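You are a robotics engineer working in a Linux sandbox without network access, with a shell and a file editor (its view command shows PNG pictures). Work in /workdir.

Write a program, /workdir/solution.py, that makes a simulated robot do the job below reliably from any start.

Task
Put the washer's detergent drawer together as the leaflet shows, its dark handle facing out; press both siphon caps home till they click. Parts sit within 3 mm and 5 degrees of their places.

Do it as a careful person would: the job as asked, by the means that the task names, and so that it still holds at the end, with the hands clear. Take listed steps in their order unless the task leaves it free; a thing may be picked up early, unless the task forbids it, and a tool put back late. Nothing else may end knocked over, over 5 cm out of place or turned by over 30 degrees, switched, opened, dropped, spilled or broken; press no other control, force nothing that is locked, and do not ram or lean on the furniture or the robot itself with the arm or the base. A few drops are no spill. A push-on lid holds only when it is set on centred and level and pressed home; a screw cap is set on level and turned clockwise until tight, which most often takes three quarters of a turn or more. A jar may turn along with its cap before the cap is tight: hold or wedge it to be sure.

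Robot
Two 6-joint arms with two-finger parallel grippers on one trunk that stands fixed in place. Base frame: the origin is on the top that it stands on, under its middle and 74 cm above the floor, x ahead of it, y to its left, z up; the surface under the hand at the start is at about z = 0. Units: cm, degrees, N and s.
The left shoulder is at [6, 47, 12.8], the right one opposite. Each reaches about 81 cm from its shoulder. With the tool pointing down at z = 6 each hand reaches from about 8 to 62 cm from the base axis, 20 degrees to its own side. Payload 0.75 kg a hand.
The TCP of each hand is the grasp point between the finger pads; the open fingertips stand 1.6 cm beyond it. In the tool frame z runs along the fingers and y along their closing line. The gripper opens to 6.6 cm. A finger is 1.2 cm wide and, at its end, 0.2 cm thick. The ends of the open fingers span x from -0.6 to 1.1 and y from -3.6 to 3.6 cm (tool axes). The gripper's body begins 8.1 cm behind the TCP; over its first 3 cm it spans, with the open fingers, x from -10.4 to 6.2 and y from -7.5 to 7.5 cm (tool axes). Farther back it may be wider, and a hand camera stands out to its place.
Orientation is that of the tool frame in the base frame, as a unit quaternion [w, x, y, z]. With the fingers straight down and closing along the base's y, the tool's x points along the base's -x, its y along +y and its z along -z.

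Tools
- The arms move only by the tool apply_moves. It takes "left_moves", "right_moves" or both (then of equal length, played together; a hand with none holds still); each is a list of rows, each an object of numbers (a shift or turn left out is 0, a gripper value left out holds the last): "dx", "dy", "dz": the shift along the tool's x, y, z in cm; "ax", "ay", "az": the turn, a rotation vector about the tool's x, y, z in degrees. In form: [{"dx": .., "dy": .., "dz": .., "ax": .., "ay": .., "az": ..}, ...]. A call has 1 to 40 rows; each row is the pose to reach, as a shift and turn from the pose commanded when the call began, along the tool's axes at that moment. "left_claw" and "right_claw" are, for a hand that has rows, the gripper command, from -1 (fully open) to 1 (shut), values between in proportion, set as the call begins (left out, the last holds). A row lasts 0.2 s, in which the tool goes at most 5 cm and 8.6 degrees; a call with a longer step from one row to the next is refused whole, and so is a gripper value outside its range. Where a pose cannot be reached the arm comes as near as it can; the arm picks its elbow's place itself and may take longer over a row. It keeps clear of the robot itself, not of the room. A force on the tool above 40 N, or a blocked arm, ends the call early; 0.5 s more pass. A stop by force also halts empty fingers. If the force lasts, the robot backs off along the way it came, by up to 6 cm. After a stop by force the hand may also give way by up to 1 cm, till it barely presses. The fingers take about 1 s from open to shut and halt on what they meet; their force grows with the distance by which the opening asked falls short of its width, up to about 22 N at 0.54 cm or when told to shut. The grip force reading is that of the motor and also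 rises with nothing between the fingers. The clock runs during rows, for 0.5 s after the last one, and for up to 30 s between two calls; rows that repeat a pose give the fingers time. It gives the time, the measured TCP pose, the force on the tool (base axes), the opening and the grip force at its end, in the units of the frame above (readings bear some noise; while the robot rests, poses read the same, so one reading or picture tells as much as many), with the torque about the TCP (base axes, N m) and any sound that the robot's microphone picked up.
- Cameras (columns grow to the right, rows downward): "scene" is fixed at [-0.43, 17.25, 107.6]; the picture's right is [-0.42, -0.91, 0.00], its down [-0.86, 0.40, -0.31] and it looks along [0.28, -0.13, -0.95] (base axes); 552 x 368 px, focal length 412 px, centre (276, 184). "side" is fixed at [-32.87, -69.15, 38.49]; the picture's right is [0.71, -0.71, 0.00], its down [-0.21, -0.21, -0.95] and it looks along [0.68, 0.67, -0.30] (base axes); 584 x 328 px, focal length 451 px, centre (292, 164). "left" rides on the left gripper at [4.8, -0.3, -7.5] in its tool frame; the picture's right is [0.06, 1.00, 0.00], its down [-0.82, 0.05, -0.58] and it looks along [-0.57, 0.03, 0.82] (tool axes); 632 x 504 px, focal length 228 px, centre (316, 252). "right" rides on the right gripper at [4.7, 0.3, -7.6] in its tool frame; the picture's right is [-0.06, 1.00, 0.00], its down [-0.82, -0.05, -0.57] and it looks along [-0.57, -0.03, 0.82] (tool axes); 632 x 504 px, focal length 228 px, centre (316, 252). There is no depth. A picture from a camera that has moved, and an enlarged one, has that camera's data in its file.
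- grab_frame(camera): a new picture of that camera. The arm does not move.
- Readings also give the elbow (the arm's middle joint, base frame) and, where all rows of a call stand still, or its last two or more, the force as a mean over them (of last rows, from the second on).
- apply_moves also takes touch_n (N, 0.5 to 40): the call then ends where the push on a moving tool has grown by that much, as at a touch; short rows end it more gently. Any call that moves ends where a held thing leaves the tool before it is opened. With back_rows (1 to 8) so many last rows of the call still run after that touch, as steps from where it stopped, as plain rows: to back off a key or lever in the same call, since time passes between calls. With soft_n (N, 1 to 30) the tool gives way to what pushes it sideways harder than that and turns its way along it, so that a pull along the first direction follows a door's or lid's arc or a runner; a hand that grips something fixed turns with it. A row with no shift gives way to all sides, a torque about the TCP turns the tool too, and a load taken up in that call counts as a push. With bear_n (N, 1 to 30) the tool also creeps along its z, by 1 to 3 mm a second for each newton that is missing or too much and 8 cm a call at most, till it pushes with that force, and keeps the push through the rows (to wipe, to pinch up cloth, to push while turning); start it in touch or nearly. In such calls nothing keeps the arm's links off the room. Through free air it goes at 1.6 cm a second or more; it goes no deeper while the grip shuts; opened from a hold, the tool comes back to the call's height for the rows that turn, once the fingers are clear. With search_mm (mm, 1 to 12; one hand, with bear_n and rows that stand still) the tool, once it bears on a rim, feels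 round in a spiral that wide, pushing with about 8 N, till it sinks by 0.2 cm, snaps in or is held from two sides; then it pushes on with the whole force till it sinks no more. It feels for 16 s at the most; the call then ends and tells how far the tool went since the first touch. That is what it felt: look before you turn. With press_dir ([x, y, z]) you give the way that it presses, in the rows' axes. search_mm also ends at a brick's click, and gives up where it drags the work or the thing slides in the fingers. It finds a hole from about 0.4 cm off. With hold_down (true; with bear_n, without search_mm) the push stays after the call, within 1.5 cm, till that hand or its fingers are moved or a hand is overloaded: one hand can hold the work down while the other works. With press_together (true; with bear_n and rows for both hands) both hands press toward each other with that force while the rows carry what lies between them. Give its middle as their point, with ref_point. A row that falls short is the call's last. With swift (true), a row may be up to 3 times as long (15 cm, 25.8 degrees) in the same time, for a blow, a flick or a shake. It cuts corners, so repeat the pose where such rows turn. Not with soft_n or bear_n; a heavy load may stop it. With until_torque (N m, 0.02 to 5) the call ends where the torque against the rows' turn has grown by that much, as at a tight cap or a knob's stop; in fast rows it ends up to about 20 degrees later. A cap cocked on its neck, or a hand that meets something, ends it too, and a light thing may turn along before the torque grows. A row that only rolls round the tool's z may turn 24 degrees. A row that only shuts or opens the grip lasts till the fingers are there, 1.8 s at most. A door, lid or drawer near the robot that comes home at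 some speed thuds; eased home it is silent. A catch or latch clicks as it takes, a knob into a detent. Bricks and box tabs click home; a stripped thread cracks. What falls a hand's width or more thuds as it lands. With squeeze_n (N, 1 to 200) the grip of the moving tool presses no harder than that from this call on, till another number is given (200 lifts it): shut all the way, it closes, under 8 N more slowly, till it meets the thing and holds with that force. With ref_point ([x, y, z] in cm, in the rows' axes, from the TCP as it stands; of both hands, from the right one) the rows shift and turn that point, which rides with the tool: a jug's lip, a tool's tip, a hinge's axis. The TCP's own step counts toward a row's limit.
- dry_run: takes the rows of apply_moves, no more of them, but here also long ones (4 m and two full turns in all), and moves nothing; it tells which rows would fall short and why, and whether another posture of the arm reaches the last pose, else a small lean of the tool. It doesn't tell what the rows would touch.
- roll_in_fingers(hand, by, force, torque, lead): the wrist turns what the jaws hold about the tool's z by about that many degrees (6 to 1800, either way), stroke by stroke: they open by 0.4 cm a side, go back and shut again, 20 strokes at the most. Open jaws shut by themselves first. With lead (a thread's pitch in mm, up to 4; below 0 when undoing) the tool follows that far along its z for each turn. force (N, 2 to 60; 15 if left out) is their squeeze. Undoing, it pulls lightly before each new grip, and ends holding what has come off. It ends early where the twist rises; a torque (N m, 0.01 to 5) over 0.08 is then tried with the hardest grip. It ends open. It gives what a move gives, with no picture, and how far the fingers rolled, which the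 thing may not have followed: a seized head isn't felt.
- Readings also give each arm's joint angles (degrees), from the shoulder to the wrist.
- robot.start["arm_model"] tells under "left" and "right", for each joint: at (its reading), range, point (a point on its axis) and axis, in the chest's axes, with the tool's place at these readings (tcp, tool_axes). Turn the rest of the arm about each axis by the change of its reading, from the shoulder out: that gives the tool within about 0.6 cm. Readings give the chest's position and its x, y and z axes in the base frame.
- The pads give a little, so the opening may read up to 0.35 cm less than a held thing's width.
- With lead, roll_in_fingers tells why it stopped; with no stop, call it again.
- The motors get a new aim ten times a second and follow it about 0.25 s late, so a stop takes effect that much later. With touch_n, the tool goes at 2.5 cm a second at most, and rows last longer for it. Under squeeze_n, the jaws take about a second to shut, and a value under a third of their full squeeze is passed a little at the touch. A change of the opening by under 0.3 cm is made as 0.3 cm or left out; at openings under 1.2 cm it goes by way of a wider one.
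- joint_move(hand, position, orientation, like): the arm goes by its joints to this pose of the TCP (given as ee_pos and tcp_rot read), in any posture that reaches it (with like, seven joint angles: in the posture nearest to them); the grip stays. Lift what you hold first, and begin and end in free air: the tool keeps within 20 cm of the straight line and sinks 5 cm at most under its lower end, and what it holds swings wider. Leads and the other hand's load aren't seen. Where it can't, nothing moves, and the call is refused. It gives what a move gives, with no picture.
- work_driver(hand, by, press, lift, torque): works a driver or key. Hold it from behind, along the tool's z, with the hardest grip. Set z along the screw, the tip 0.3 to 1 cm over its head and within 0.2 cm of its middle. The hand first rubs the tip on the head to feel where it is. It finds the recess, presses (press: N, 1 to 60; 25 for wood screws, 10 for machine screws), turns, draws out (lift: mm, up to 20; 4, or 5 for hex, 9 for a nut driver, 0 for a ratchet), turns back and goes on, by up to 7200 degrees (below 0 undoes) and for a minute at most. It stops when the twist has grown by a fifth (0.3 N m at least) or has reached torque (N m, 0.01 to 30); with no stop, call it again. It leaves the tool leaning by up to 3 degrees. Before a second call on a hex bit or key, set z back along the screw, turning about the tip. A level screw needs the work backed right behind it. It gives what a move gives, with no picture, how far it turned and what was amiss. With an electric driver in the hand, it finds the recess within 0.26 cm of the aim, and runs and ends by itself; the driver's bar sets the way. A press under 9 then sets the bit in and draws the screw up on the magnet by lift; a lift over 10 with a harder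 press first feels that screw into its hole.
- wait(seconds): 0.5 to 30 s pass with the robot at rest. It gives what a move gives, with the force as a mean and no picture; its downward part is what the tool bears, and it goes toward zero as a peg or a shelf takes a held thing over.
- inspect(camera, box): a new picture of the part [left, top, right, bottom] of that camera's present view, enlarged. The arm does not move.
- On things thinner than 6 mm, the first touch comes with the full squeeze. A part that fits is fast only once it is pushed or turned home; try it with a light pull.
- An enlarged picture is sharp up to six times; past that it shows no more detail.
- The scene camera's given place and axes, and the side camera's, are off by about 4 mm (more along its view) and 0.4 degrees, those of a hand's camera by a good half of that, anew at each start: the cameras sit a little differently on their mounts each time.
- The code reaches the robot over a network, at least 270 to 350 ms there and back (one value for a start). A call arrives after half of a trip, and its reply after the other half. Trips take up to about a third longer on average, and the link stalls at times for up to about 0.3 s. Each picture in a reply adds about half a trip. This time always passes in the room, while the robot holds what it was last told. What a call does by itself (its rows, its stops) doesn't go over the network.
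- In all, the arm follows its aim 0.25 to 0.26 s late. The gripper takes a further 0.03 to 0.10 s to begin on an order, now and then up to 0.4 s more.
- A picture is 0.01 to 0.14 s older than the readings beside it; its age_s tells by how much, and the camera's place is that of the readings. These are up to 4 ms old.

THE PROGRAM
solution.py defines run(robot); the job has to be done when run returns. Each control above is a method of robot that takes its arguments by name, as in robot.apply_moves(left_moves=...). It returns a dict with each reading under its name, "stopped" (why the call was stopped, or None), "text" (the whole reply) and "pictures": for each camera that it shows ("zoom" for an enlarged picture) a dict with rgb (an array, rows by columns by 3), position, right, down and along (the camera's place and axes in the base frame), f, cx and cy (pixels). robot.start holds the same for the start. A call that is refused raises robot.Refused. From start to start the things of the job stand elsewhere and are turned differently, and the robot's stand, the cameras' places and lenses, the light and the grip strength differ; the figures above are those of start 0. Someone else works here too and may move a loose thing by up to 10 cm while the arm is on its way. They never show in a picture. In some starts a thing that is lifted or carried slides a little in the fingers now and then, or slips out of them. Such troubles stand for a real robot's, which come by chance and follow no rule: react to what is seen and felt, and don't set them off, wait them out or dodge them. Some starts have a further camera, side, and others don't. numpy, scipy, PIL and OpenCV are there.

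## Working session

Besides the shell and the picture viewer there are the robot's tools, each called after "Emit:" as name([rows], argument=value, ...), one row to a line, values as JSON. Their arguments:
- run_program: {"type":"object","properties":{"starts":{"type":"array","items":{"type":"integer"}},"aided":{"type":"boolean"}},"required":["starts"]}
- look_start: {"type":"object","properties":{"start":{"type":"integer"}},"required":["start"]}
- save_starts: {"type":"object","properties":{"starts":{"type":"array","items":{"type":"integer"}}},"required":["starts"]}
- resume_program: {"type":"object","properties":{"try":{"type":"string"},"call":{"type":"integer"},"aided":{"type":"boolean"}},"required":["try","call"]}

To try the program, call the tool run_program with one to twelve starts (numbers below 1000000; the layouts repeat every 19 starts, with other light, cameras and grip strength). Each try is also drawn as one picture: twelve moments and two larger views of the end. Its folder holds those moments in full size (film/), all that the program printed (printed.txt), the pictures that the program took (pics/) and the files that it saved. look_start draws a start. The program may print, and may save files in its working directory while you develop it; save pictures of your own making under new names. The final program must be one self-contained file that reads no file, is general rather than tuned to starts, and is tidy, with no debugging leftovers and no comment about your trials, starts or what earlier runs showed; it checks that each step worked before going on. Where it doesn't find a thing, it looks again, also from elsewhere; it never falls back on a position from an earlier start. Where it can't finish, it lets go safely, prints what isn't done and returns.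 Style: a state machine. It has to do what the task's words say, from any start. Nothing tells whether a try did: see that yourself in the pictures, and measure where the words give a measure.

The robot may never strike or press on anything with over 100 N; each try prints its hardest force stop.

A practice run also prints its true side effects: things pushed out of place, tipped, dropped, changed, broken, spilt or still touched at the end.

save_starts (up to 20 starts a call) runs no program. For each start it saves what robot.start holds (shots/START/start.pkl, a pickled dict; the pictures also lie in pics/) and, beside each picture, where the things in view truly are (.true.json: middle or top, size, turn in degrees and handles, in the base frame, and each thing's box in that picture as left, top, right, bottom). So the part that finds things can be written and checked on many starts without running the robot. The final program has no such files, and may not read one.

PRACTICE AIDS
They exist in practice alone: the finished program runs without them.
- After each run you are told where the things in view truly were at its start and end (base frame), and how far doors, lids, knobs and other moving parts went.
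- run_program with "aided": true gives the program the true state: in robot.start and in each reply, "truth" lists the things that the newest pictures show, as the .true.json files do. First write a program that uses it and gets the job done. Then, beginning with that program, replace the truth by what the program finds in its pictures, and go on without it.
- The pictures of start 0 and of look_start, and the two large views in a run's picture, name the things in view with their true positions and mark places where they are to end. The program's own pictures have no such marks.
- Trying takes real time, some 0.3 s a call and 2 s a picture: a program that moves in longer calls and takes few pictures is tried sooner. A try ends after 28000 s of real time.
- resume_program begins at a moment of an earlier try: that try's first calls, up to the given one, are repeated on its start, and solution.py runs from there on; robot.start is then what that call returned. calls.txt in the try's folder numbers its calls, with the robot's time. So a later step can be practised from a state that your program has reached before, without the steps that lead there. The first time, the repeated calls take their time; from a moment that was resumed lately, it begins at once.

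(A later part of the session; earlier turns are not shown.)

```bash
cd /workdir; wc -l dev/p*.py; cat dev/p80_machine.py
```

```text
    11 dev/p00_head.py
    78 dev/p10_geom.py
    48 dev/p15_kin.py
    51 dev/p17_calib.py
   162 dev/p20_shapes.py
   189 dev/p25_things.py
   232 dev/p30_vision.py
   221 dev/p35_find.py
    83 dev/p40_room.py
   238 dev/p45_hand.py
   298 dev/p50_plan.py
   202 dev/p60_world.py
   436 dev/p70_skills.py
   148 dev/p80_machine.py
  2397 total
# ----------------------------------------------------------------------------
# The job, as a state machine: each state does its work and names the next
# ----------------------------------------------------------------------------

MOST_SETBACKS, MOST_MOVES, MOST_PRESSES = 7, 12, 3


class Job:
    """Setbacks, moves and presses are counted for the part in hand; `clicks` were heard before its turn."""

    def __init__(self, robot):
        self.world = World(robot)
        self.skills = Skills(self.world)
        self.to_do, self.move = list(self.world.parts), None
        self.setbacks = self.moves = self.presses = self.clicks = 0

    @property
    def part(self):
        return self.to_do[0]

    def run(self):
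        state = self.clear_view
        while state:
            try:
                state = state()
            except (Trouble, np.linalg.LinAlgError, cv2.error) as trouble:
                print(f"Setback: {trouble}.")
                self.setbacks += 1
                state = self.recover if self.setbacks <= MOST_SETBACKS and self.to_do else self.stand_down

    def clear_view(self):
        for hand in self.world.hands:
            hand.step(self.skills.home(hand), pace=0.8, rests=1)
        return self.survey

    def survey(self):
        world = self.world
        self.skills.go_home()
        ready = all(hand.calibration.is_done() for hand in world.hands)
        needed = [world.drawer, world.leaflet] + ([self.part] if ready else [])
        for thing in world.survey(needed):
            if (ready or thing in needed) and not self.skills.search(thing) and thing in needed:
                raise Trouble(f"cannot find the {thing.name}")
        self.skills.go_home()
        return self.calibrate if not ready else self.press if self.part.seated else self.plan

    def calibrate(self):
        world = self.world
        hand, was = next(hand for hand in world.hands if not hand.calibration.is_done()), world.drawer.T
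        self.skills.calibrate(hand)
        self.skills.go_home(hand)
        if not world.confirm(world.drawer, was, doubtful=False) or gap(was, world.drawer.T)[0] > 0.5:
            hand.calibration.sightings.clear()
            raise Trouble("the drawer has moved")
        world.drawer_at_first = world.drawer.T
        if hand.side == "left":
            world.find_side_wall(hand)
        return self.survey

    def plan(self):
        if not self.part.examined and not self.world.hand_with(self.part):
            self.skills.examine(self.part)
            if self.part.astray and self.world.sits(self.part):
                return self.join
        self.move, self.moves = plan_move(self.world, self.part, self.skills.rng), self.moves + 1
        if self.move is None or self.moves > MOST_MOVES:
            raise Trouble(f"no hand can bring the {self.part.name} to its place")
        return self.drag if self.move.purpose == "drag" else self.take

    def drag(self):
        self.skills.drag(self.move)
        return self.survey

    def take(self):
        if self.move.hand.load is None:
            self.skills.take(self.move)
        return {"seat": self.insert, "park": self.park, "shove": self.shove, "hand over": self.hand_over}[self.move.purpose]

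    def park(self):
        self.skills.lift(self.move.hand)
        self.skills.touch_down(self.move)
        if self.move.thing.stands:
            self.skills.let_go(self.move.hand)
            self.move.thing.T = self.move.end
        else:
            self.skills.lift(self.move.hand)
        return self.survey

    def shove(self):
        self.skills.shove(self.move)
        return self.survey

    def hand_over(self):
        self.skills.lift(self.move.hand)
        self.skills.hand_over(self.move.hand)
        return self.survey

    def insert(self):
        self.skills.lift(self.move.hand)
        self.skills.insert(self.move)
        return self.release

    def release(self):
        if not self.skills.release(self.move):
            self.skills.retake(self.move)
            raise Trouble(f"the {self.part.name} did not sit in its place")
        return self.join

    def join(self):
        self.world.join(self.part)
        return self.press if self.part.wants_press else self.next_part

    def press(self):
        if self.world.link.clicks == self.clicks:
            self.skills.press(self.part)
            self.presses += 1
        self.part.wants_press = self.world.link.clicks == self.clicks
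        return self.survey if self.part.wants_press and self.presses < MOST_PRESSES else self.next_part

    def next_part(self):
        self.to_do.pop(0)
        self.setbacks, self.moves, self.presses, self.clicks = 0, 0, 0, self.world.link.clicks
        return self.survey if self.to_do else self.stand_down

    def recover(self):
        for hand in self.world.hands:
            if not self.skills.is_home(hand):
                hand.mishaps.append(hand.joints())
                self.skills.get_clear(hand)
        return self.survey

    def stand_down(self):
        """Put down whatever is still held, take the hands away, and tell what is not done."""
        world, skills = self.world, self.skills
        for hand in world.hands:
            with contextlib.suppress(Trouble):
                skills.get_clear(hand)
                if hand.load is not None:
                    skills.put_away(hand)
            with contextlib.suppress(Trouble):
                skills.go_home(hand)
        undone = [f"the {part.name} is not in" if not part.seated else f"the {part.name} has not clicked"
                  for part in world.parts if not part.seated or part.wants_press]
        print("Not done: " + "; ".join(undone) + "." if undone else "The drawer is put together.")


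def run(robot):
    Job(robot).run()
```

```bash
cd /workdir; cat dev/p50_plan.py
```

```text
# ----------------------------------------------------------------------------
# Planning: ways through free air, grips, and places to look from
# ----------------------------------------------------------------------------

MARGIN = 2.0
STAND_OFF = 6.0
PAST_FINGERS = unit((-0.2, 0, 1))
Move = collections.namedtuple("Move", "cost thing hand grip start end purpose")


def plan_route(hand, room, goal, rng, margin=MARGIN):
    """Joint readings that lead the arm to `goal` clear of the room, or None."""
    start, opening, load = hand.joints(), hand.opening(), hand.load_balls()

    def clearance(q):
        return room.clearance(hand.calibration.links(q), opening, load)

    ends = [(q, clearance(q)) for q in (start, goal)]
    if ends[1][1] < 0:
        return None

    def is_free(q):
        need = min([margin] + [c + 0.15 * np.abs(q - end) @ LEVERS for end, c in ends])
        return clearance(q) >= need - 0.3

    def passable(route):
        points = [a + (b - a) * t for a, b in itertools.pairwise([start] + route)
                  for t in np.linspace(0, 1, 2 + int(np.abs(b - a) @ LEVERS / 2.5))]
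        return all(is_free(points[i]) for i in rng.permutation(len(points)))

    def raised(q, rise):
        higher = hand.calibration.readings_for(shift(z=rise) @ hand.calibration.links(q)[3])
        return q if higher is None else higher

    if passable([goal]):
        return [goal]
    for count in range(600):
        if count % 2:
            vias = np.array([start, goal]) - (0, count / 15, 0, 0, 0, 0)
        else:
            level = max(hand.calibration.links(q)[3][2, 3] for q in (start, goal)) + rng.uniform(0, 3 + count / 20)
            vias = np.array([raised(q, level - hand.calibration.links(q)[3][2, 3]) for q in (start, goal)])
        vias += rng.uniform(0, count / 12) * rng.normal(size=(2, 6)) * (0.4, 0.3, 0.6, 0.5, 0.5, 1.0)
        route = [*np.clip(vias, JOINT_LOW + 3, JOINT_HIGH - 3), goal]
        if passable(route):
            return next(r for r in (route[1:], route[::2], route) if passable(r))
    return None


def strain(hand, room, T, opening, least=0.1):
    """How awkward a tool pose is for a hand; infinite where it cannot be taken."""
    q = hand.calibration.readings_for(T)
    if q is None or headroom(q) < 1.5 or q[2] < JOINT_LOW[2] + 6:
        return math.inf
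    links = hand.calibration.links(q)
    if room.clearance(links, opening) < least:
        return math.inf
    shy = sum(2.5 * math.exp(-(np.abs(q - mishap) @ LEVERS / 20) ** 2) for mishap in hand.mishaps)
    shy += 3 * ramp(intrusion(links, opening), -0.3, 3.0)
    return float(ramp(headroom(q), 8, 2) + ramp(q[2], 50, 26) + ramp(q[4], 35, 14) + shy)


def stood_off(T, distance=STAND_OFF):
    return T @ shift(z=-distance)


def viewpoints(hand, room, middle, rng, fault, distances=(19, 28), leans=(0, 60), margin=MARGIN):
    """Joint readings, best first, for the hand's camera to look at a point; `fault(q, eye)` rates them."""
    lens, found = hand.calibration.mount()[:3, 3], []
    for _ in range(1500):
        attitude = tool_down(rng.uniform(0, 360), rng.uniform(*leans)) @ turn("z", rng.uniform(0, 360))
        T = pose(middle) @ attitude @ pose(-rng.uniform(*distances) * PAST_FINGERS - lens)
        cost = strain(hand, room, T, FULL_OPENING, margin)
        if cost < math.inf:
            q = hand.calibration.readings_for(T)
            found.append((cost + fault(q, carry(T, lens)) + abs(q[3]) / 150 + abs(q[5]) / 300, q))
    return [q for cost, q in sorted(found, key=lambda item: item[0])[:8] if cost < math.inf]


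def behind_balls(eye, points, balls):
    """Which points these balls hide from an eye."""
    way, to_balls = points - eye, balls[:, :3] - eye
    length = np.linalg.norm(way, axis=1)
    along = to_balls @ (way / length[:, None]).T
    nearest = np.clip(along, 0, length)
    return ((to_balls ** 2).sum(1)[:, None] - 2 * along * nearest + nearest ** 2 < (balls[:, 3:] + 0.35) ** 2).any(0)


def grip_strain(hand, room, T, opening, rise, slope):
    """The strain of coming to a tool pose, and of rising from it with a load. `slope` limits that of the closing line."""
    if T[2, 2] > -0.45 or abs(T[2, 1]) > slope:
        return math.inf
    cost = (angle_between(T[:3, 2], -UP) / 40) ** 2 + 12 * abs(T[2, 1])
    for weight, place, least in ((1, T, 0.1), (0.3, stood_off(T), 0.6), (0.3, shift(z=rise) @ T, 0.1)):
        cost += weight * strain(hand, room, place, opening, least)
        if cost == math.inf:
            break
    return cost


def swivelled(thing, T, angle):
    middle = carry(T, thing.shape.middle)
    return pose(middle) @ turn("z", angle) @ pose(-middle) @ T


def holds(hands, room, thing, T, among=None, swivels=(0,), rise=3.0, letting_go=False):
    """For each (hand, grip) that suits a thing at T: the cost, and the thing's like pose for that grip."""
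    swivels = [angle for angle in swivels
               if angle == 0 or room.gap(part_balls(thing.shape, swivelled(thing, T, angle)), table=False) > 0.3]
    likes = [(abs(angle) / 10, swivelled(thing, T, angle) @ twin) for angle in swivels for twin in thing.twins]
    room, found, slope = room.plus(thing.shape, T), {}, 0.8 if thing.astray else 0.3
    for hand, grip in itertools.product(hands, thing.grips) if among is None else among:
        opening = grip.loose if letting_go else grip.wide
        costs = [extra + grip_strain(hand, room, like @ grip.T, opening, rise, slope) for extra, like in likes]
        if min(costs) < math.inf:
            found[hand, grip] = min(costs), likes[int(np.argmin(costs))][1]
    return found


def seat_holds(hands, room, part, drawer_pose, among=None):
    """The holds with which a part can be set into the drawer."""
    seat = shift(z=part.let_go) @ drawer_pose @ part.seat
    found = holds(hands, room, part, seat, among, rise=part.hurdles[0] + 1.5 - part.let_go, letting_go=True)
    return {key: (cost, shift(z=-part.let_go) @ T) for key, (cost, T) in found.items()}


def least_cost(found):
    return min((cost for cost, _ in found.values()), default=math.inf)


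def cheapest(moves):
    return min((move for move in moves if move), key=lambda move: move.cost, default=None)


def best_move(thing, picks, places, purpose):
    return cheapest(Move(picks[key][0] + places[key][0], thing, *key, picks[key][1], places[key][1], purpose)
                    for key in picks if key in places)


def plan_parking(hands, room, part, picks, seats, rng, keep_off=None):
    """A move of a part to a free spot from which it can go on into its seat, if `seats` has any."""
    moves, is_odd = [], any(grip in part.odd_grips for _, grip in picks)
    rests = part.falls if is_odd else [part.rest if part.stands else np.eye(4)]
    for rest in itertools.islice(itertools.cycle(rests), 2000):
        place = shift(rng.uniform(12, 52), rng.uniform(-38, 38)) @ turn("z", rng.uniform(0, 360)) @ rest
        balls = part_balls(part.shape, place)
        if room.gap(balls, table=False) < 3.0 or (keep_off is not None and ball_gap(balls, keep_off) < 12):
            continue
        onward = best_move(part, holds(hands, room, part, place, seats), seats, "seat")
        first = (onward or not seats) and best_move(part, picks, holds(hands, room, part, place, picks), "park")
        if first:
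            way = np.linalg.norm(place[:3, 3] - part.T[:3, 3])
            moves.append(first._replace(cost=first.cost + (onward.cost if onward else 0) + 1.5 + way / 40))
        if len(moves) == 15:
            break
    return cheapest(moves)


def pickings(world, part):
    """The holds with which a part can be taken, or the one with which it is held."""
    hand = world.hand_with(part)
    if hand:
        return {(hand, hand.hold): (0.0, part.T)}
    return holds(world.hands, world.room(part), part, part.T, swivels=(0,) if part.astray else part.swivels)


def seating_cost(world, room, drawer_pose, usable):
    """How awkward it is to set parts into the drawer, each with the holds that are usable for it."""
    cost = 0.0
    for part, among in usable.items():
        if cost < math.inf:
            cost += least_cost(seat_holds(world.hands, room.plus(world.drawer.shape, drawer_pose), part, drawer_pose, among))
    return cost


def plan_shove(world, parts, rng):
    """A slide of the drawer, short if it can be, after which these parts can be set in."""
    hands, drawer = [hand for hand in world.hands if hand.load is None], world.drawer
    room = world.room(drawer)
    picks = holds(hands, room, drawer, drawer.T, rise=0)
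    usable = {part: None if part.stands else pickings(world, part) or None for part in parts}
    floor = min(1.0, room.gap(part_balls(drawer.shape, drawer.T), table=False))
    moves = []
    for count in range(600):
        far = 1.0 if count < 300 else 2.5
        heading, distance, angle = rng.uniform(0, 360), 4.2 * far * math.sqrt(rng.random()), rng.uniform(-26, 26) * far
        step = distance * turn("z", heading)[:3, 0]
        way = [pose(t * step) @ swivelled(drawer, drawer.T, t * angle) for t in (0.33, 0.66, 1)]
        if any(room.gap(part_balls(drawer.shape, T), table=False) < floor for T in way):
            continue
        moved, turned = gap(world.drawer_at_first @ pose(drawer.shape.middle), way[-1] @ pose(drawer.shape.middle))
        cost = abs(angle) / 15 + 10 * ramp(max(moved / 5, turned / 30), 0.85, 1.2) + seating_cost(world, room, way[-1], usable)
        move = cost < math.inf and best_move(drawer, picks, holds(hands, room, drawer, way[-1], picks, rise=0), "shove")
        if move:
            moves.append(move._replace(cost=0.5 * move.cost + cost))
        if len(moves) == 15 or (moves and count == 299):
            break
    return cheapest(moves)


def takeovers(taker, part, tool, width, seats):
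    """The (cost, grip, twin) with which a hand can take a part from a tool that holds it across a width, best first."""
    def swept(T, opening):
        return np.concatenate([moved_balls(stood_off(T, distance), tool_balls(opening)) for distance in (0, 2, 4)])

    giver, found = swept(tool, width), []
    for grip, twin in itertools.product(part.grips, part.twins):
        free = ball_gap(giver, swept(twin @ grip.T, grip.wide))
        if free > 0.5:
            found.append((seats.get((taker, grip), [8.0])[0] + 3 * ramp(free, 2.5, 0.5), grip, twin))
    return sorted(found, key=lambda item: item[0])


def plan_rescue(world, part, seats):
    """A move that picks up a fallen part by an odd grip, for the other hand to take it over."""
    picks = holds(world.hands, world.room(part), part, part.T, itertools.product(world.hands, part.odd_grips))
    return cheapest(Move(cost + onward + abs(grip.T[0, 3]) / 3, part, hand, grip, T, T, "hand over")
                    for (hand, grip), (cost, T) in picks.items()
                    for onward, *_ in takeovers(world.other(hand), part, grip.T, grip.width, seats)[:1])


def plan_meeting(world, giver, places):
    """A move by which the other hand takes over a held part in the air; its `end` is the best of these places."""
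    part, taker, room = giver.load, world.other(giver), world.room()
    options = takeovers(taker, part, giver.grip, giver.hold.width, seat_holds([taker], room, part, world.drawer.T))[:8]
    moves = []
    for T in places:
        tool = T @ giver.grip
        cost = strain(giver, room, tool, FULL_OPENING, 2.0)
        if cost == math.inf or room.gap(part_balls(part.shape, T)) < 3:
            continue
        swing = abs(np.cross(carry(T, part.core) - tool[:3, 3], UP) @ tool[:3, 1]) / 3 + gap(part.T, T)[1] / 60
        cost += strain(giver, room, stood_off(tool), FULL_OPENING, 2.0) + tool[2, 2] + swing
        beside = Room(room.groups, arm_balls(giver.calibration.links(giver.calibration.readings_for(tool)), 0)[FINGER_BALLS:])
        for onward, grip, twin in options:
            aim = T @ twin @ grip.T
            more = sum(strain(taker, beside, place, grip.wide, 0.5) for place in (aim, stood_off(aim))) + aim[2, 2]
            if cost + more < math.inf:
                moves.append(Move(cost + more + onward, part, taker, grip, T @ twin, T, "hand over"))
        if len(moves) > 150:
            break
    return cheapest(moves)


def plan_drag(world, part, rng):
    """A slide of a fallen part under the shut fingertips, to where there is room to pick it up."""
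    hands, room, core, moves = world.hands, world.room(part), carry(part.T, part.core), []
    ray = carry(inv(part.T), np.array([core + 10 * UP, core]))
    top = core + (10.5 - 10 * min(1.0, part.shape.hit(ray[0], ray[1:])[0])) * UP
    grips = [grip for yaw in (0, 45, 90, 135) for grip in top_grips(inv(part.T) @ pose(top) @ turn("z", yaw), 0.0, play=0.0)]
    picks = holds(hands, room, part, part.T, itertools.product(hands, grips), rise=0)
    floor = min(0.3, room.gap(part_balls(part.shape, part.T), table=False) - 0.1)
    odd, freeing = list(itertools.product(hands, part.odd_grips)), 0
    for _ in range(1500 if picks else 0):
        step = rng.uniform(2, 20) * turn("z", rng.uniform(0, 360))[:3, 0]
        way = [pose(t * step) @ part.T for t in np.linspace(0.1, 1, 10)]
        if any(room.gap(part_balls(part.shape, T), table=False) < floor for T in way):
            continue
        free = room.gap(part_balls(part.shape, way[-1]), table=False)
        move = free > 1.0 and best_move(part, picks, holds(hands, room, part, way[-1], picks, rise=0), "drag")
        if move:
            onward = np.mean([min(least_cost(holds(hands, room, part, T, odd)), 20) for T in way[-2:]])
            moves.append(move._replace(cost=move.cost + onward + np.linalg.norm(step) / 10 - min(free, 5)))
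            freeing += onward < 10
        if freeing == 8 or len(moves) == 100:
            break
    return cheapest(moves)


def plan_move(world, part, rng):
    """The next move on the way to seating a part, or None if there is none."""
    hands, room, picks, holder = world.hands, world.room(part), pickings(world, part), world.hand_with(part)
    if holder and holder.hold not in part.grips:
        return Move(0.0, part, holder, holder.hold, part.T, part.T, "hand over")
    if picks and (not part.examined or (holder and holder.is_askew())):
        return plan_parking(hands, room, part, picks, {}, rng)
    seats = seat_holds(hands, room, part, world.drawer.T)
    best = best_move(part, picks, seats, "seat")
    if picks and seats and part.stands and not (best and best.cost < least_cost(seats) + 3.0):
        best = cheapest([best, plan_parking(hands, room, part, picks, seats, rng)])
    if part.astray:
        best = best or plan_rescue(world, part, seats) or (not holder and plan_drag(world, part, rng))
    if not picks:
        return best or plan_clearing(world, part, rng)
    to_come = [other for other in world.parts if not other.seated]
    return best or plan_shove(world, to_come, rng) or plan_shove(world, [part], rng)


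def plan_clearing(world, part, rng):
    """A move of another part that keeps the hands from getting at this one."""
    hands = world.hands
    for other in world.parts:
        if other is not part and other.stands and not other.seated and other.T is not None:
            if holds(hands, world.room(part, other), part, part.T, swivels=part.swivels):
                room, picks = world.room(other), pickings(world, other)
                seats = seat_holds(hands, room, other, world.drawer.T)
                return plan_parking(hands, room, other, picks, seats, rng, part_balls(part.shape, part.T))
    return None
```

```bash
cd /workdir; cat dev/p70_skills.py
```

```text
# ----------------------------------------------------------------------------
# What the hands can do
# ----------------------------------------------------------------------------

PRESS_GRIPS = top_grips(shift(z=CAP_LENGTH + 0.5), 0.0, (0, 12, 24, 36))
LOOKOUTS = ((30, 5), (20, 30), (45, 25), (50, 0), (8, 12))
RIM_POINTS = np.array([[x, y, RIM] for x in (-8.5, 0, 8.5) for y in (-10, -3.3, 3.3, 10) if x or abs(y) == 10])


def height(part, place):
    """How far the highest foot of a part is above a place."""
    return carry(inv(place) @ part.T, part.feet)[:, 2].max()


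class Skills:
    """Single steps of the job. Each checks its result and raises Trouble if that is wrong."""

    def __init__(self, world):
        self.world, self.rng = world, np.random.default_rng(0)

    def home(self, hand):
        return pose((26, -47 * SIDE[hand.side], 27)) @ tool_down(0)

    def go(self, hand, goals, margin=MARGIN):
        """Take the arm through free air to the first of these joint readings that it can get to."""
        room = self.world.room(beside=hand)
        for least, goal in itertools.product((margin + 1.0, margin, margin / 2), goals):
            route = None if goal is None else plan_route(hand, room, goal, self.rng, least)
            if route:
                return hand.travel(route)
        raise Trouble(f"the {hand.side} arm finds no free way")

    def go_to(self, hand, T):
        self.go(hand, [hand.calibration.readings_for(T)])

    def is_home(self, hand):
        return gap(hand.tool(), self.home(hand))[0] < 6

    def go_home(self, *hands):
        for hand in hands or sorted(self.world.hands, key=lambda hand: hand.load is not None):
            if not self.is_home(hand):
                self.go_to(hand, self.home(hand))

    def sight(self, hand, view):
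        """Take over where a view's camera has turned out to be."""
        hand.drift = view.camera.T @ inv(hand.calibration.camera(hand.joints()))
        hand.track_load()

    def calibrate(self, hand):
        """Learn how the arm truly stands, from looks at the drawer in varied postures."""
        world, calibration, drawer = self.world, hand.calibration, self.world.drawer
        for _ in range(10):
            margin = 2.5 if len(calibration.sightings) > 1 else 5.0
            fault = lambda q, eye: -0.4 * np.linalg.slogdet(calibration.doubt(q))[1]
            self.go(hand, viewpoints(hand, world.room(beside=hand), drawer.middle(), self.rng, fault,
                                     (24, 34), (0, 45), margin), margin)
            view = world.view(hand, globe(drawer.middle(), drawer.radius + margin))
            if hand.side not in world.gains:
                world.gains[hand.side] = white_balance(view.rgb)
                view = world.view(hand, globe(drawer.middle(), drawer.radius + margin))
            q, told = hand.joints(), view.camera.T
            errors = [np.zeros(6), *self.rng.multivariate_normal(np.zeros(6), calibration.doubt(q), 14)]
            quality, covariance = best_fit([(view, drawer)], [[(view.camera, told @ from_twist(e))] for e in errors],
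                                           lambda: [Tie(view.camera, 2, 5)], world.known(), 2.4, 0.85)
            if quality > 0.7:
                calibration.learn(q, view.camera.T, covariance)
            if calibration.is_done():
                return
        raise Trouble(f"the {hand.side} camera does not see the drawer well")

    def search(self, thing):
        """Look for a thing all over the table with the hands' cameras."""
        world = self.world
        first = [] if thing.near is None else [thing.near * (1, 1, 0)]
        for hand in sorted(world.hands, key=lambda hand: SIDE[hand.side] * first[0][1] if first else 0):
            for spot in first + [np.array([x, -SIDE[hand.side] * y, 0.0]) for x, y in LOOKOUTS]:
                goals = viewpoints(hand, world.room(beside=hand), spot, self.rng, lambda q, eye: 0, (28, 42), (0, 40), 6.0)
                if goals:
                    self.go(hand, goals, 6.0)
                    if world.seek(thing, world.view(hand), hand):
                        return True
            self.go_home(hand)
        return False

    def look(self, hands, thing, around=None):
        """Find a thing that rests on the table, and the hands relative to it. Returns their views."""
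        world, was = self.world, thing.T
        views = [world.view(hand, globe(thing.middle(), thing.radius + 2.0) if around is None else around) for hand in hands]
        quality = refit(views, thing, world.known())
        if quality < (GOOD_FIT if gap(was, thing.T)[0] > 0.5 else UNTOLD - 0.05):
            thing.T = was
            raise Trouble(f"the {thing.name} is not where it was")
        world.put(thing, thing.T)
        for hand, view in zip(hands, views):
            self.sight(hand, view)
        return views

    def locate(self, hand, part):
        """Find by close looks from two sides how a part lies that has gone astray; tells if it could."""
        world, was, holder, views = self.world, part.T, self.world.hand_with(part), []
        others, arm = world.known(part), world.other(hand).balls()
        if holder:
            poses = [slipped(was, holder.tool(), 0, z, angle) for z in (0, 0.8) for angle in range(-90, 91, 6)]
        else:
            poses = [was, world.drawer.T @ part.seat, *upsets(part, was, world.lenses["scene"].told[:3, 3], 100)]

        def fault(q, eye):
            corners, way = carry(part.T, part.shape.corners), unit(eye - part.middle())
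            seen = in_sight(eye, corners + UP, others) & ~behind_balls(eye, corners, arm)
            alike = sum(way @ unit(view.camera.T[:3, 3] - part.middle()) for view in views)
            return 5 * (alike - seen.mean() - np.abs(way @ part.T[:3, :3]).min())

        for _ in range(2):
            goals = viewpoints(hand, world.room(beside=hand), part.middle(), self.rng, fault, (22, 32), (10, 65), 4.0)
            if not goals:
                break
            self.go(hand, goals)
            views.append(world.view(hand, globe(part.middle(), part.radius + (7.0 if holder else 4.0))))
            quality = refit_astray(views, part, poses, others)
            poses.insert(0, part.T)
            if quality < GOOD_FIT:
                part.T = was
            elif len(views) == 2:
                return True
        part.T = was
        return False

    def check_face(self, hand, part, face):
        """Turn a part's pose the right way round by a look at either of two telling sides; tells if it could."""
        world, others = self.world, self.world.known(part)

        def fault(q, eye):
            costs = []
            for T in (part.T, part.T @ face.backward):
                spots = carry(T, face.spots)
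                angle = angle_between(eye - spots.mean(0), T[:3, :3] @ face.normal)
                hidden = 1 - np.mean([in_sight(eye + 2.5 * jolt[:3, 3], spots, others) for jolt in JOLTS])
                costs.append(math.inf if angle > 64 else abs(angle - 36) / 15 + 10 * hidden)
            return min(costs)

        goals = viewpoints(hand, world.room(beside=hand), part.middle(), self.rng, fault, (19, 34), (25, 65))
        for first in range(0, min(len(goals), 4), 3):
            self.go(hand, goals[first:])
            verdict = facing(self.look([hand], part)[0], part, face, others)
            if verdict:
                part.T = part.T if verdict > 0 else part.T @ face.backward
                return True
        return False

    def examine(self, part):
        """Find out how a part lies, and which way round, with whichever hand can see that."""
        checks = [functools.partial(self.check_face, face=face) for face in part.faces]
        checks = [self.locate] + checks if part.astray else checks[-1:]
        for hand in sorted(self.world.hands, key=lambda hand: SIDE[hand.side] * part.T[1, 3]):
            while checks and checks[0](hand, part):
                checks.pop(0)
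            if checks:
                self.go_home(hand)
        if part.astray:
            if checks:
                raise Trouble(f"cannot see how the {part.name} has fallen")
            part.T = shift(z=max(0.0, 0.1 - carry(part.T, part.shape.corners)[:, 2].min())) @ part.T
        part.examined = not checks

    def take(self, move):
        """Grip a thing that rests on the table or in the other hand."""
        hand, thing, grip, other = move.hand, move.thing, move.grip, self.world.other(move.hand)
        like = inv(thing.T) @ move.start
        if other.load is not thing:
            self.go_home(other)
        hand.open(grip.wide)
        self.go_to(hand, stood_off(move.start @ grip.T))
        self.look([hand], thing)
        hand.step(stood_off(thing.T @ like @ grip.T, 2.5), rests=1, learn=True)
        view, = self.look([hand], thing)
        if thing.examined and any(facing(view, thing, face, self.world.known()) < 0 for face in thing.faces[-1:]):
            thing.examined = False
            raise Trouble(f"the {thing.name} lies the other way round")
        self.close_on(move, thing.T @ like)

    def close_on(self, move, T):
        """Bring the open fingers around the thing of a move, which is at T, and shut them.

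        To catch the edges of a thing that lies flat, the fingertips go down till they touch what it lies on.
        """
        hand, thing, grip, aim = move.hand, move.thing, move.grip, T @ move.grip.T
        hand.settle(aim, 0.15, way=aim[:3, 2], tries=4)
        if thing.astray and grip in thing.odd_grips:
            hand.step(stood_off(aim, -0.35), pace=0.08, rests=2)
        tool = hand.tool()
        hand.shut()
        if not hand.is_closed_on(grip) or hand.opening() > grip.width + 0.1:
            raise Trouble(f"the fingers have not closed on the {thing.name}")
        hand.load, hand.hold = thing, grip
        hand.regrip(inv(T) @ tool)
        thing.astray &= grip not in thing.grips

    def hand_over(self, giver):
        """Have the other hand take the held part by a proper grip. On the way it may swing in the fingertips."""
        world, part, taker = self.world, giver.load, self.world.other(giver)
        for _ in range(3):
            places = (pose(self.rng.uniform((20, -18, 18), (42, 18, 34)), attitude) @ pose(-part.shape.middle)
                      for attitude in Rotation.from_quat(self.rng.normal(size=(8000, 4))).as_matrix())
            meeting = plan_meeting(world, giver, places)
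            if meeting is None:
                break
            self.go_home(taker)
            self.go_to(giver, meeting.end @ giver.grip)
            if not self.locate(taker, part):
                raise Trouble(f"the {part.name} is not to be seen")
            giver.grip = inv(part.T) @ giver.tool()
            meeting = plan_meeting(world, giver, [part.T])
            if meeting:
                self.take(meeting)
                return self.let_go(giver)
        raise Trouble(f"the hands find no place to pass on the {part.name}")

    def drag(self, move):
        """Slide a fallen part over the table under the shut fingertips."""
        hand, part = move.hand, move.thing
        start, end = move.start @ move.grip.T, move.end @ move.grip.T
        self.go_home(self.world.other(hand))
        hand.shut()
        self.go_to(hand, stood_off(start))
        self.look([hand], part)
        hand.settle(start, 0.3, hand.TIPS[:1], tries=3)
        hand.step(shift(z=-1.1) @ start, pace=0.08, rests=2)
        hand.step(shift(z=-1.1) @ end, pace=0.15, rests=1)
        hand.step(shift(z=4.0) @ end, pace=0.3, rests=1)
        part.T, part.examined = move.end, False

    def lift(self, hand):
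        """Raise the held part straight up, out of whatever it stands in. If the drawer comes along, leave it be."""
        world, part, start = self.world, hand.load, hand.tool()
        balls = moved_balls(start, hand.load_balls())
        at_drawer = Room([(world.drawer.T, [world.drawer.shape.bounds])]).gap(balls, table=False) < 0.5
        rise = (8.0 if at_drawer else 4.2) - balls[:, 2].min()
        part.lifted = True
        if rise > 0:
            hand.step(shift(z=rise) @ start, pace=0.3, rests=1)
        if at_drawer and rise > 3.5:
            try:
                self.look([hand], world.drawer)
            except Trouble:
                hand.step(start, pace=0.15, rests=1)
                self.let_go(hand)
                world.lose(part)
                raise

    def let_go(self, hand):
        hand.open(hand.hold.loose)
        hand.step(stood_off(hand.tool(), 2.0), pace=0.3)
        hand.step(stood_off(hand.tool(), STAND_OFF - 2.0), rests=1)

    def touch_down(self, move):
        """Set the held part on the table, which also rights it between the fingers."""
        hand = move.hand
        grip = hand.hold.T if hand.is_askew() else hand.grip
        T = move.end @ grip
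        sunk = -moved_balls(T, hand.load_balls())[:, 2].min()
        self.go_to(hand, shift(z=3.5 + sunk) @ T)
        hand.settle(shift(z=0.8 + sunk) @ T, 0.25, tries=3)
        hand.step(shift(z=-0.15) @ T, pace=0.08, rests=2)
        hand.regrip(grip)

    def put_away(self, hand):
        """Leave the held part on a free spot of the table."""
        world, part = self.world, hand.load
        move = plan_parking([hand], world.room(), part, pickings(world, part), {}, self.rng)
        if move is None:
            raise Trouble(f"there is no room for the {part.name}")
        self.touch_down(move)
        self.let_go(hand)

    def post_watcher(self, hand, seat):
        """Have the other hand watch, from the side, how the held part meets the drawer."""
        world, part, watcher = self.world, hand.load, self.world.other(hand)
        places = [shift(z=height) @ seat for height in (part.let_go, part.hurdles[0] + 0.5)]
        poses = [place @ hand.grip for place in places]
        arms = [arm_balls(hand.links(hand.reach(T)), FULL_OPENING / 2) for T in poses + [stood_off(poses[0])]]
        room = world.room(beside=watcher)
        room = Room(room.groups, np.concatenate([room.balls, *arms]))
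        clouds = [carry(place, part.shape.corners) for place in places] + [carry(world.drawer.T, RIM_POINTS)]
        others, across, lens = world.known(part), poses[0][:3, 1], world.lenses[watcher.side]
        middle = np.concatenate(clouds[:2]).mean(0)

        def fault(q, eye):
            links, cost = watcher.calibration.links(q), 0.0
            fingers = arm_balls(links, FULL_OPENING)[:FINGER_BALLS]
            for weight, points, arm in zip((3, 7, 3), clouds, (arms[0], arms[1], arms[1])):
                pixels = lens.project(carry(inv(links[3] @ watcher.calibration.mount()), points))
                seen = ((pixels > 15) & (pixels < lens.size - 15)).all(1) & ~behind_balls(eye, points, np.r_[arm, fingers])
                cost += weight * (1 - (seen & in_sight(eye, points + 0.2 * unit(eye - points), others)).mean())
            way = eye - middle
            cost += 8 * ramp(abs(unit(way) @ across), 0.55, 0.1) - 2 * abs(unit(way) @ across)
            return cost + abs(angle_between(way, UP) - 50) / 25 + np.linalg.norm(way) / 14

        watcher.open(FULL_OPENING)
        self.go(watcher, viewpoints(watcher, room, middle, self.rng, fault, (19, 36), (25, 70)))

    def watch(self, hand, part):
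        """Both hands' views of a part at the drawer, which also tell where the hands and the drawer are."""
        world = self.world
        around = np.r_[globe(part.middle(), part.radius + 1.5), globe(carry(world.drawer.T, part.seat[:3, 3]), 9.0)]
        return self.look([hand, world.other(hand)], world.drawer, around)

    def observe(self, hand):
        """Find how the held part stands to the drawer. While little of it shows, it is taken to be where it was."""
        world, part = self.world, hand.load
        hand.regrip(hand.grip)
        views = self.watch(hand, part)
        quality = refit_held(views, part, world.drawer, hand.tool(), hand.hold, world.known())
        if quality < GOOD_FIT:
            hand.track_load()
            if quality < BAD_FIT:
                raise Trouble(f"the {part.name} is not to be seen")
            return
        ties = [Tie(view.camera, 0.1, 0.15) for view in views] + [held_tie(part, hand.hold, views[0].camera)]
        fit([(view, thing) for view in views for thing in (part, world.drawer)], ties, world.known(), 0.15)
        hand.grip = inv(part.T) @ views[0].camera.T @ inv(hand.calibration.mount())
        for some, view in zip((hand, world.other(hand)), views):
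            self.sight(some, view)

    def lower(self, hand, place, level, end):
        """Lower the held part, which is aimed at a level above a place, to the height `end` or till it meets resistance."""
        free = hand.bearing()

        def blocked():
            return hand.bearing() > free + 7 or height(hand.load, place) > level + 0.9

        while height(hand.load, place) > end + 0.15:
            level -= float(np.clip(height(hand.load, place) - end, 0.2, 1.2))
            hand.step(shift(z=level) @ place @ hand.grip, pace=0.08, rests=2)
            if blocked():
                hand.send([], rests=6)
                if blocked():
                    break
        return level

    def line_up(self, hand, aim, hurdle):
        """Hold the part just over a hurdle, as exactly as the arm can; `aim` is its place in the drawer's frame."""
        world, part = self.world, hand.load
        hand.approach(shift(z=hurdle + 1.2) @ world.drawer.T @ aim @ hand.grip)
        self.observe(hand)
        if hand.is_askew():
            raise Trouble(f"the {part.name} has turned in the fingers")
        T = shift(z=hurdle + 0.5) @ world.drawer.T @ aim @ hand.grip
        hand.settle(T, 0.05 + 0.005 * part.radius, carry(inv(hand.grip), part.feet))

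    def insert(self, move):
        """Set the held part into the drawer. Wherever it catches, line it up anew, against the way that it strayed."""
        hand, part, drawer = move.hand, move.thing, self.world.drawer
        like = inv(drawer.T) @ move.end
        self.go_to(hand, shift(z=part.hurdles[0] + 3.0) @ move.end @ hand.grip)
        self.post_watcher(hand, move.end)
        self.observe(hand)
        hurdle, misses, against = part.hurdles[0], 0, np.zeros(3)
        while misses < 10:
            round_about = carry(turn("z", 137 * misses), (0.015 * max(misses - 2, 0), 0, 0))
            aim, onward = pose(round_about + part.bias + against) @ like, pose(round_about + part.bias / 2) @ like
            self.line_up(hand, aim, hurdle)
            level = self.lower(hand, drawer.T @ aim, hurdle + 0.5, max(hurdle - 0.7, part.let_go - 0.2))
            self.observe(hand)
            strayed = ((inv(drawer.T) @ part.T - like)[:3, 3] - part.bias) * (1, 1, 0)
            ahead = [h for h in part.hurdles if h < hurdle - 0.5]
            end = ahead[0] + 1.6 if ahead else part.let_go - 0.2
            if end + 0.4 < height(part, drawer.T @ like) < hurdle - 0.25:
                hand.step(shift(z=level) @ drawer.T @ onward @ hand.grip, pace=0.08, rests=2)
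                self.lower(hand, drawer.T @ onward, level, end)
                self.observe(hand)
            reached, too_deep = height(part, drawer.T @ like), hand.hold.T[2, 3] - hand.grip[2, 3]
            if reached < part.let_go + 0.4 + np.clip(too_deep - 0.5, 0, 1):
                return
            if ahead and reached < end + 0.5:
                hurdle = ahead[0]
            else:
                hurdle = max([reached] + [h for h in part.hurdles if h < reached + 1.8])
                misses, against = misses + 1, np.clip(0.7 * against - 0.5 * strayed, -0.2, 0.2)
        raise Trouble(f"the {part.name} does not go in")

    def release(self, move):
        """Let go of a part in the drawer; tells whether it sits in its place."""
        world, part = self.world, move.thing
        like = min((part.seat @ twin for twin in part.twins), key=lambda T: gap(world.drawer.T @ T, part.T)[1])
        self.let_go(move.hand)
        part.T = world.drawer.T @ like
        views = self.watch(move.hand, part)
        part.T = seat = world.drawer.T @ like
        quality = refit_seated(views, part, world.known())
        if quality < BAD_FIT:
            raise Trouble(f"the {part.name} is not in the drawer")
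        return quality < GOOD_FIT or height(part, seat) < 0.3

    def retake(self, move):
        """Grip a part again that has been let go of in the drawer."""
        move.hand.step(stood_off(move.thing.T @ move.grip.T, 2.5), rests=1)
        self.close_on(move, move.thing.T)

    def press(self, cap):
        """Press a cap down with the shut fingertips, ever harder till it clicks."""
        world, seat = self.world, self.world.drawer.T @ cap.seat
        options = holds(world.hands, world.room(), cap, seat, itertools.product(world.hands, PRESS_GRIPS), letting_go=True)
        if not options:
            raise Trouble(f"no hand reaches the top of the {cap.name}")
        (hand, grip), (_, like) = min(options.items(), key=lambda item: item[1][0])
        over_cap, clicks = inv(world.drawer.T) @ like @ grip.T, world.link.clicks
        self.go_home(world.other(hand))
        hand.shut()
        self.go_to(hand, shift(z=3.0) @ world.drawer.T @ over_cap)
        self.look([hand], world.drawer)
        T = world.drawer.T @ over_cap
        hand.settle(T, 0.15, hand.TIPS[:1], tries=4)
        hand.step(shift(z=-0.8) @ T, pace=0.08, rests=2)
        for force in (8, 12, 16, 20, 25, 30):
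            if world.link.clicks == clicks:
                hand.push(-force * UP)
        hand.step(shift(z=3.0) @ T, pace=0.3, rests=1)

    def shove(self, move):
        """Slide the held drawer over the table."""
        hand = move.hand
        for _ in range(2):
            hand.step(shift(z=0.1) @ move.end @ hand.grip, pace=0.15, rests=1)
        self.let_go(hand)
        self.world.put(move.thing, move.end)

    def get_clear(self, hand):
        """Draw a hand straight back from whatever it is near, with its part if it still has one."""
        if isinstance(hand.load, Part):
            hand.shut()
            if hand.is_closed_on(hand.hold):
                return self.lift(hand)
            self.world.lose(hand.load)
        hand.open(min(FULL_OPENING, hand.opening() + 1.0))
        if self.world.room(beside=hand).clearance(hand.links(), hand.opening()) < 2.5:
            hand.step(stood_off(hand.tool(), 4.0), pace=0.3, rests=1)
```

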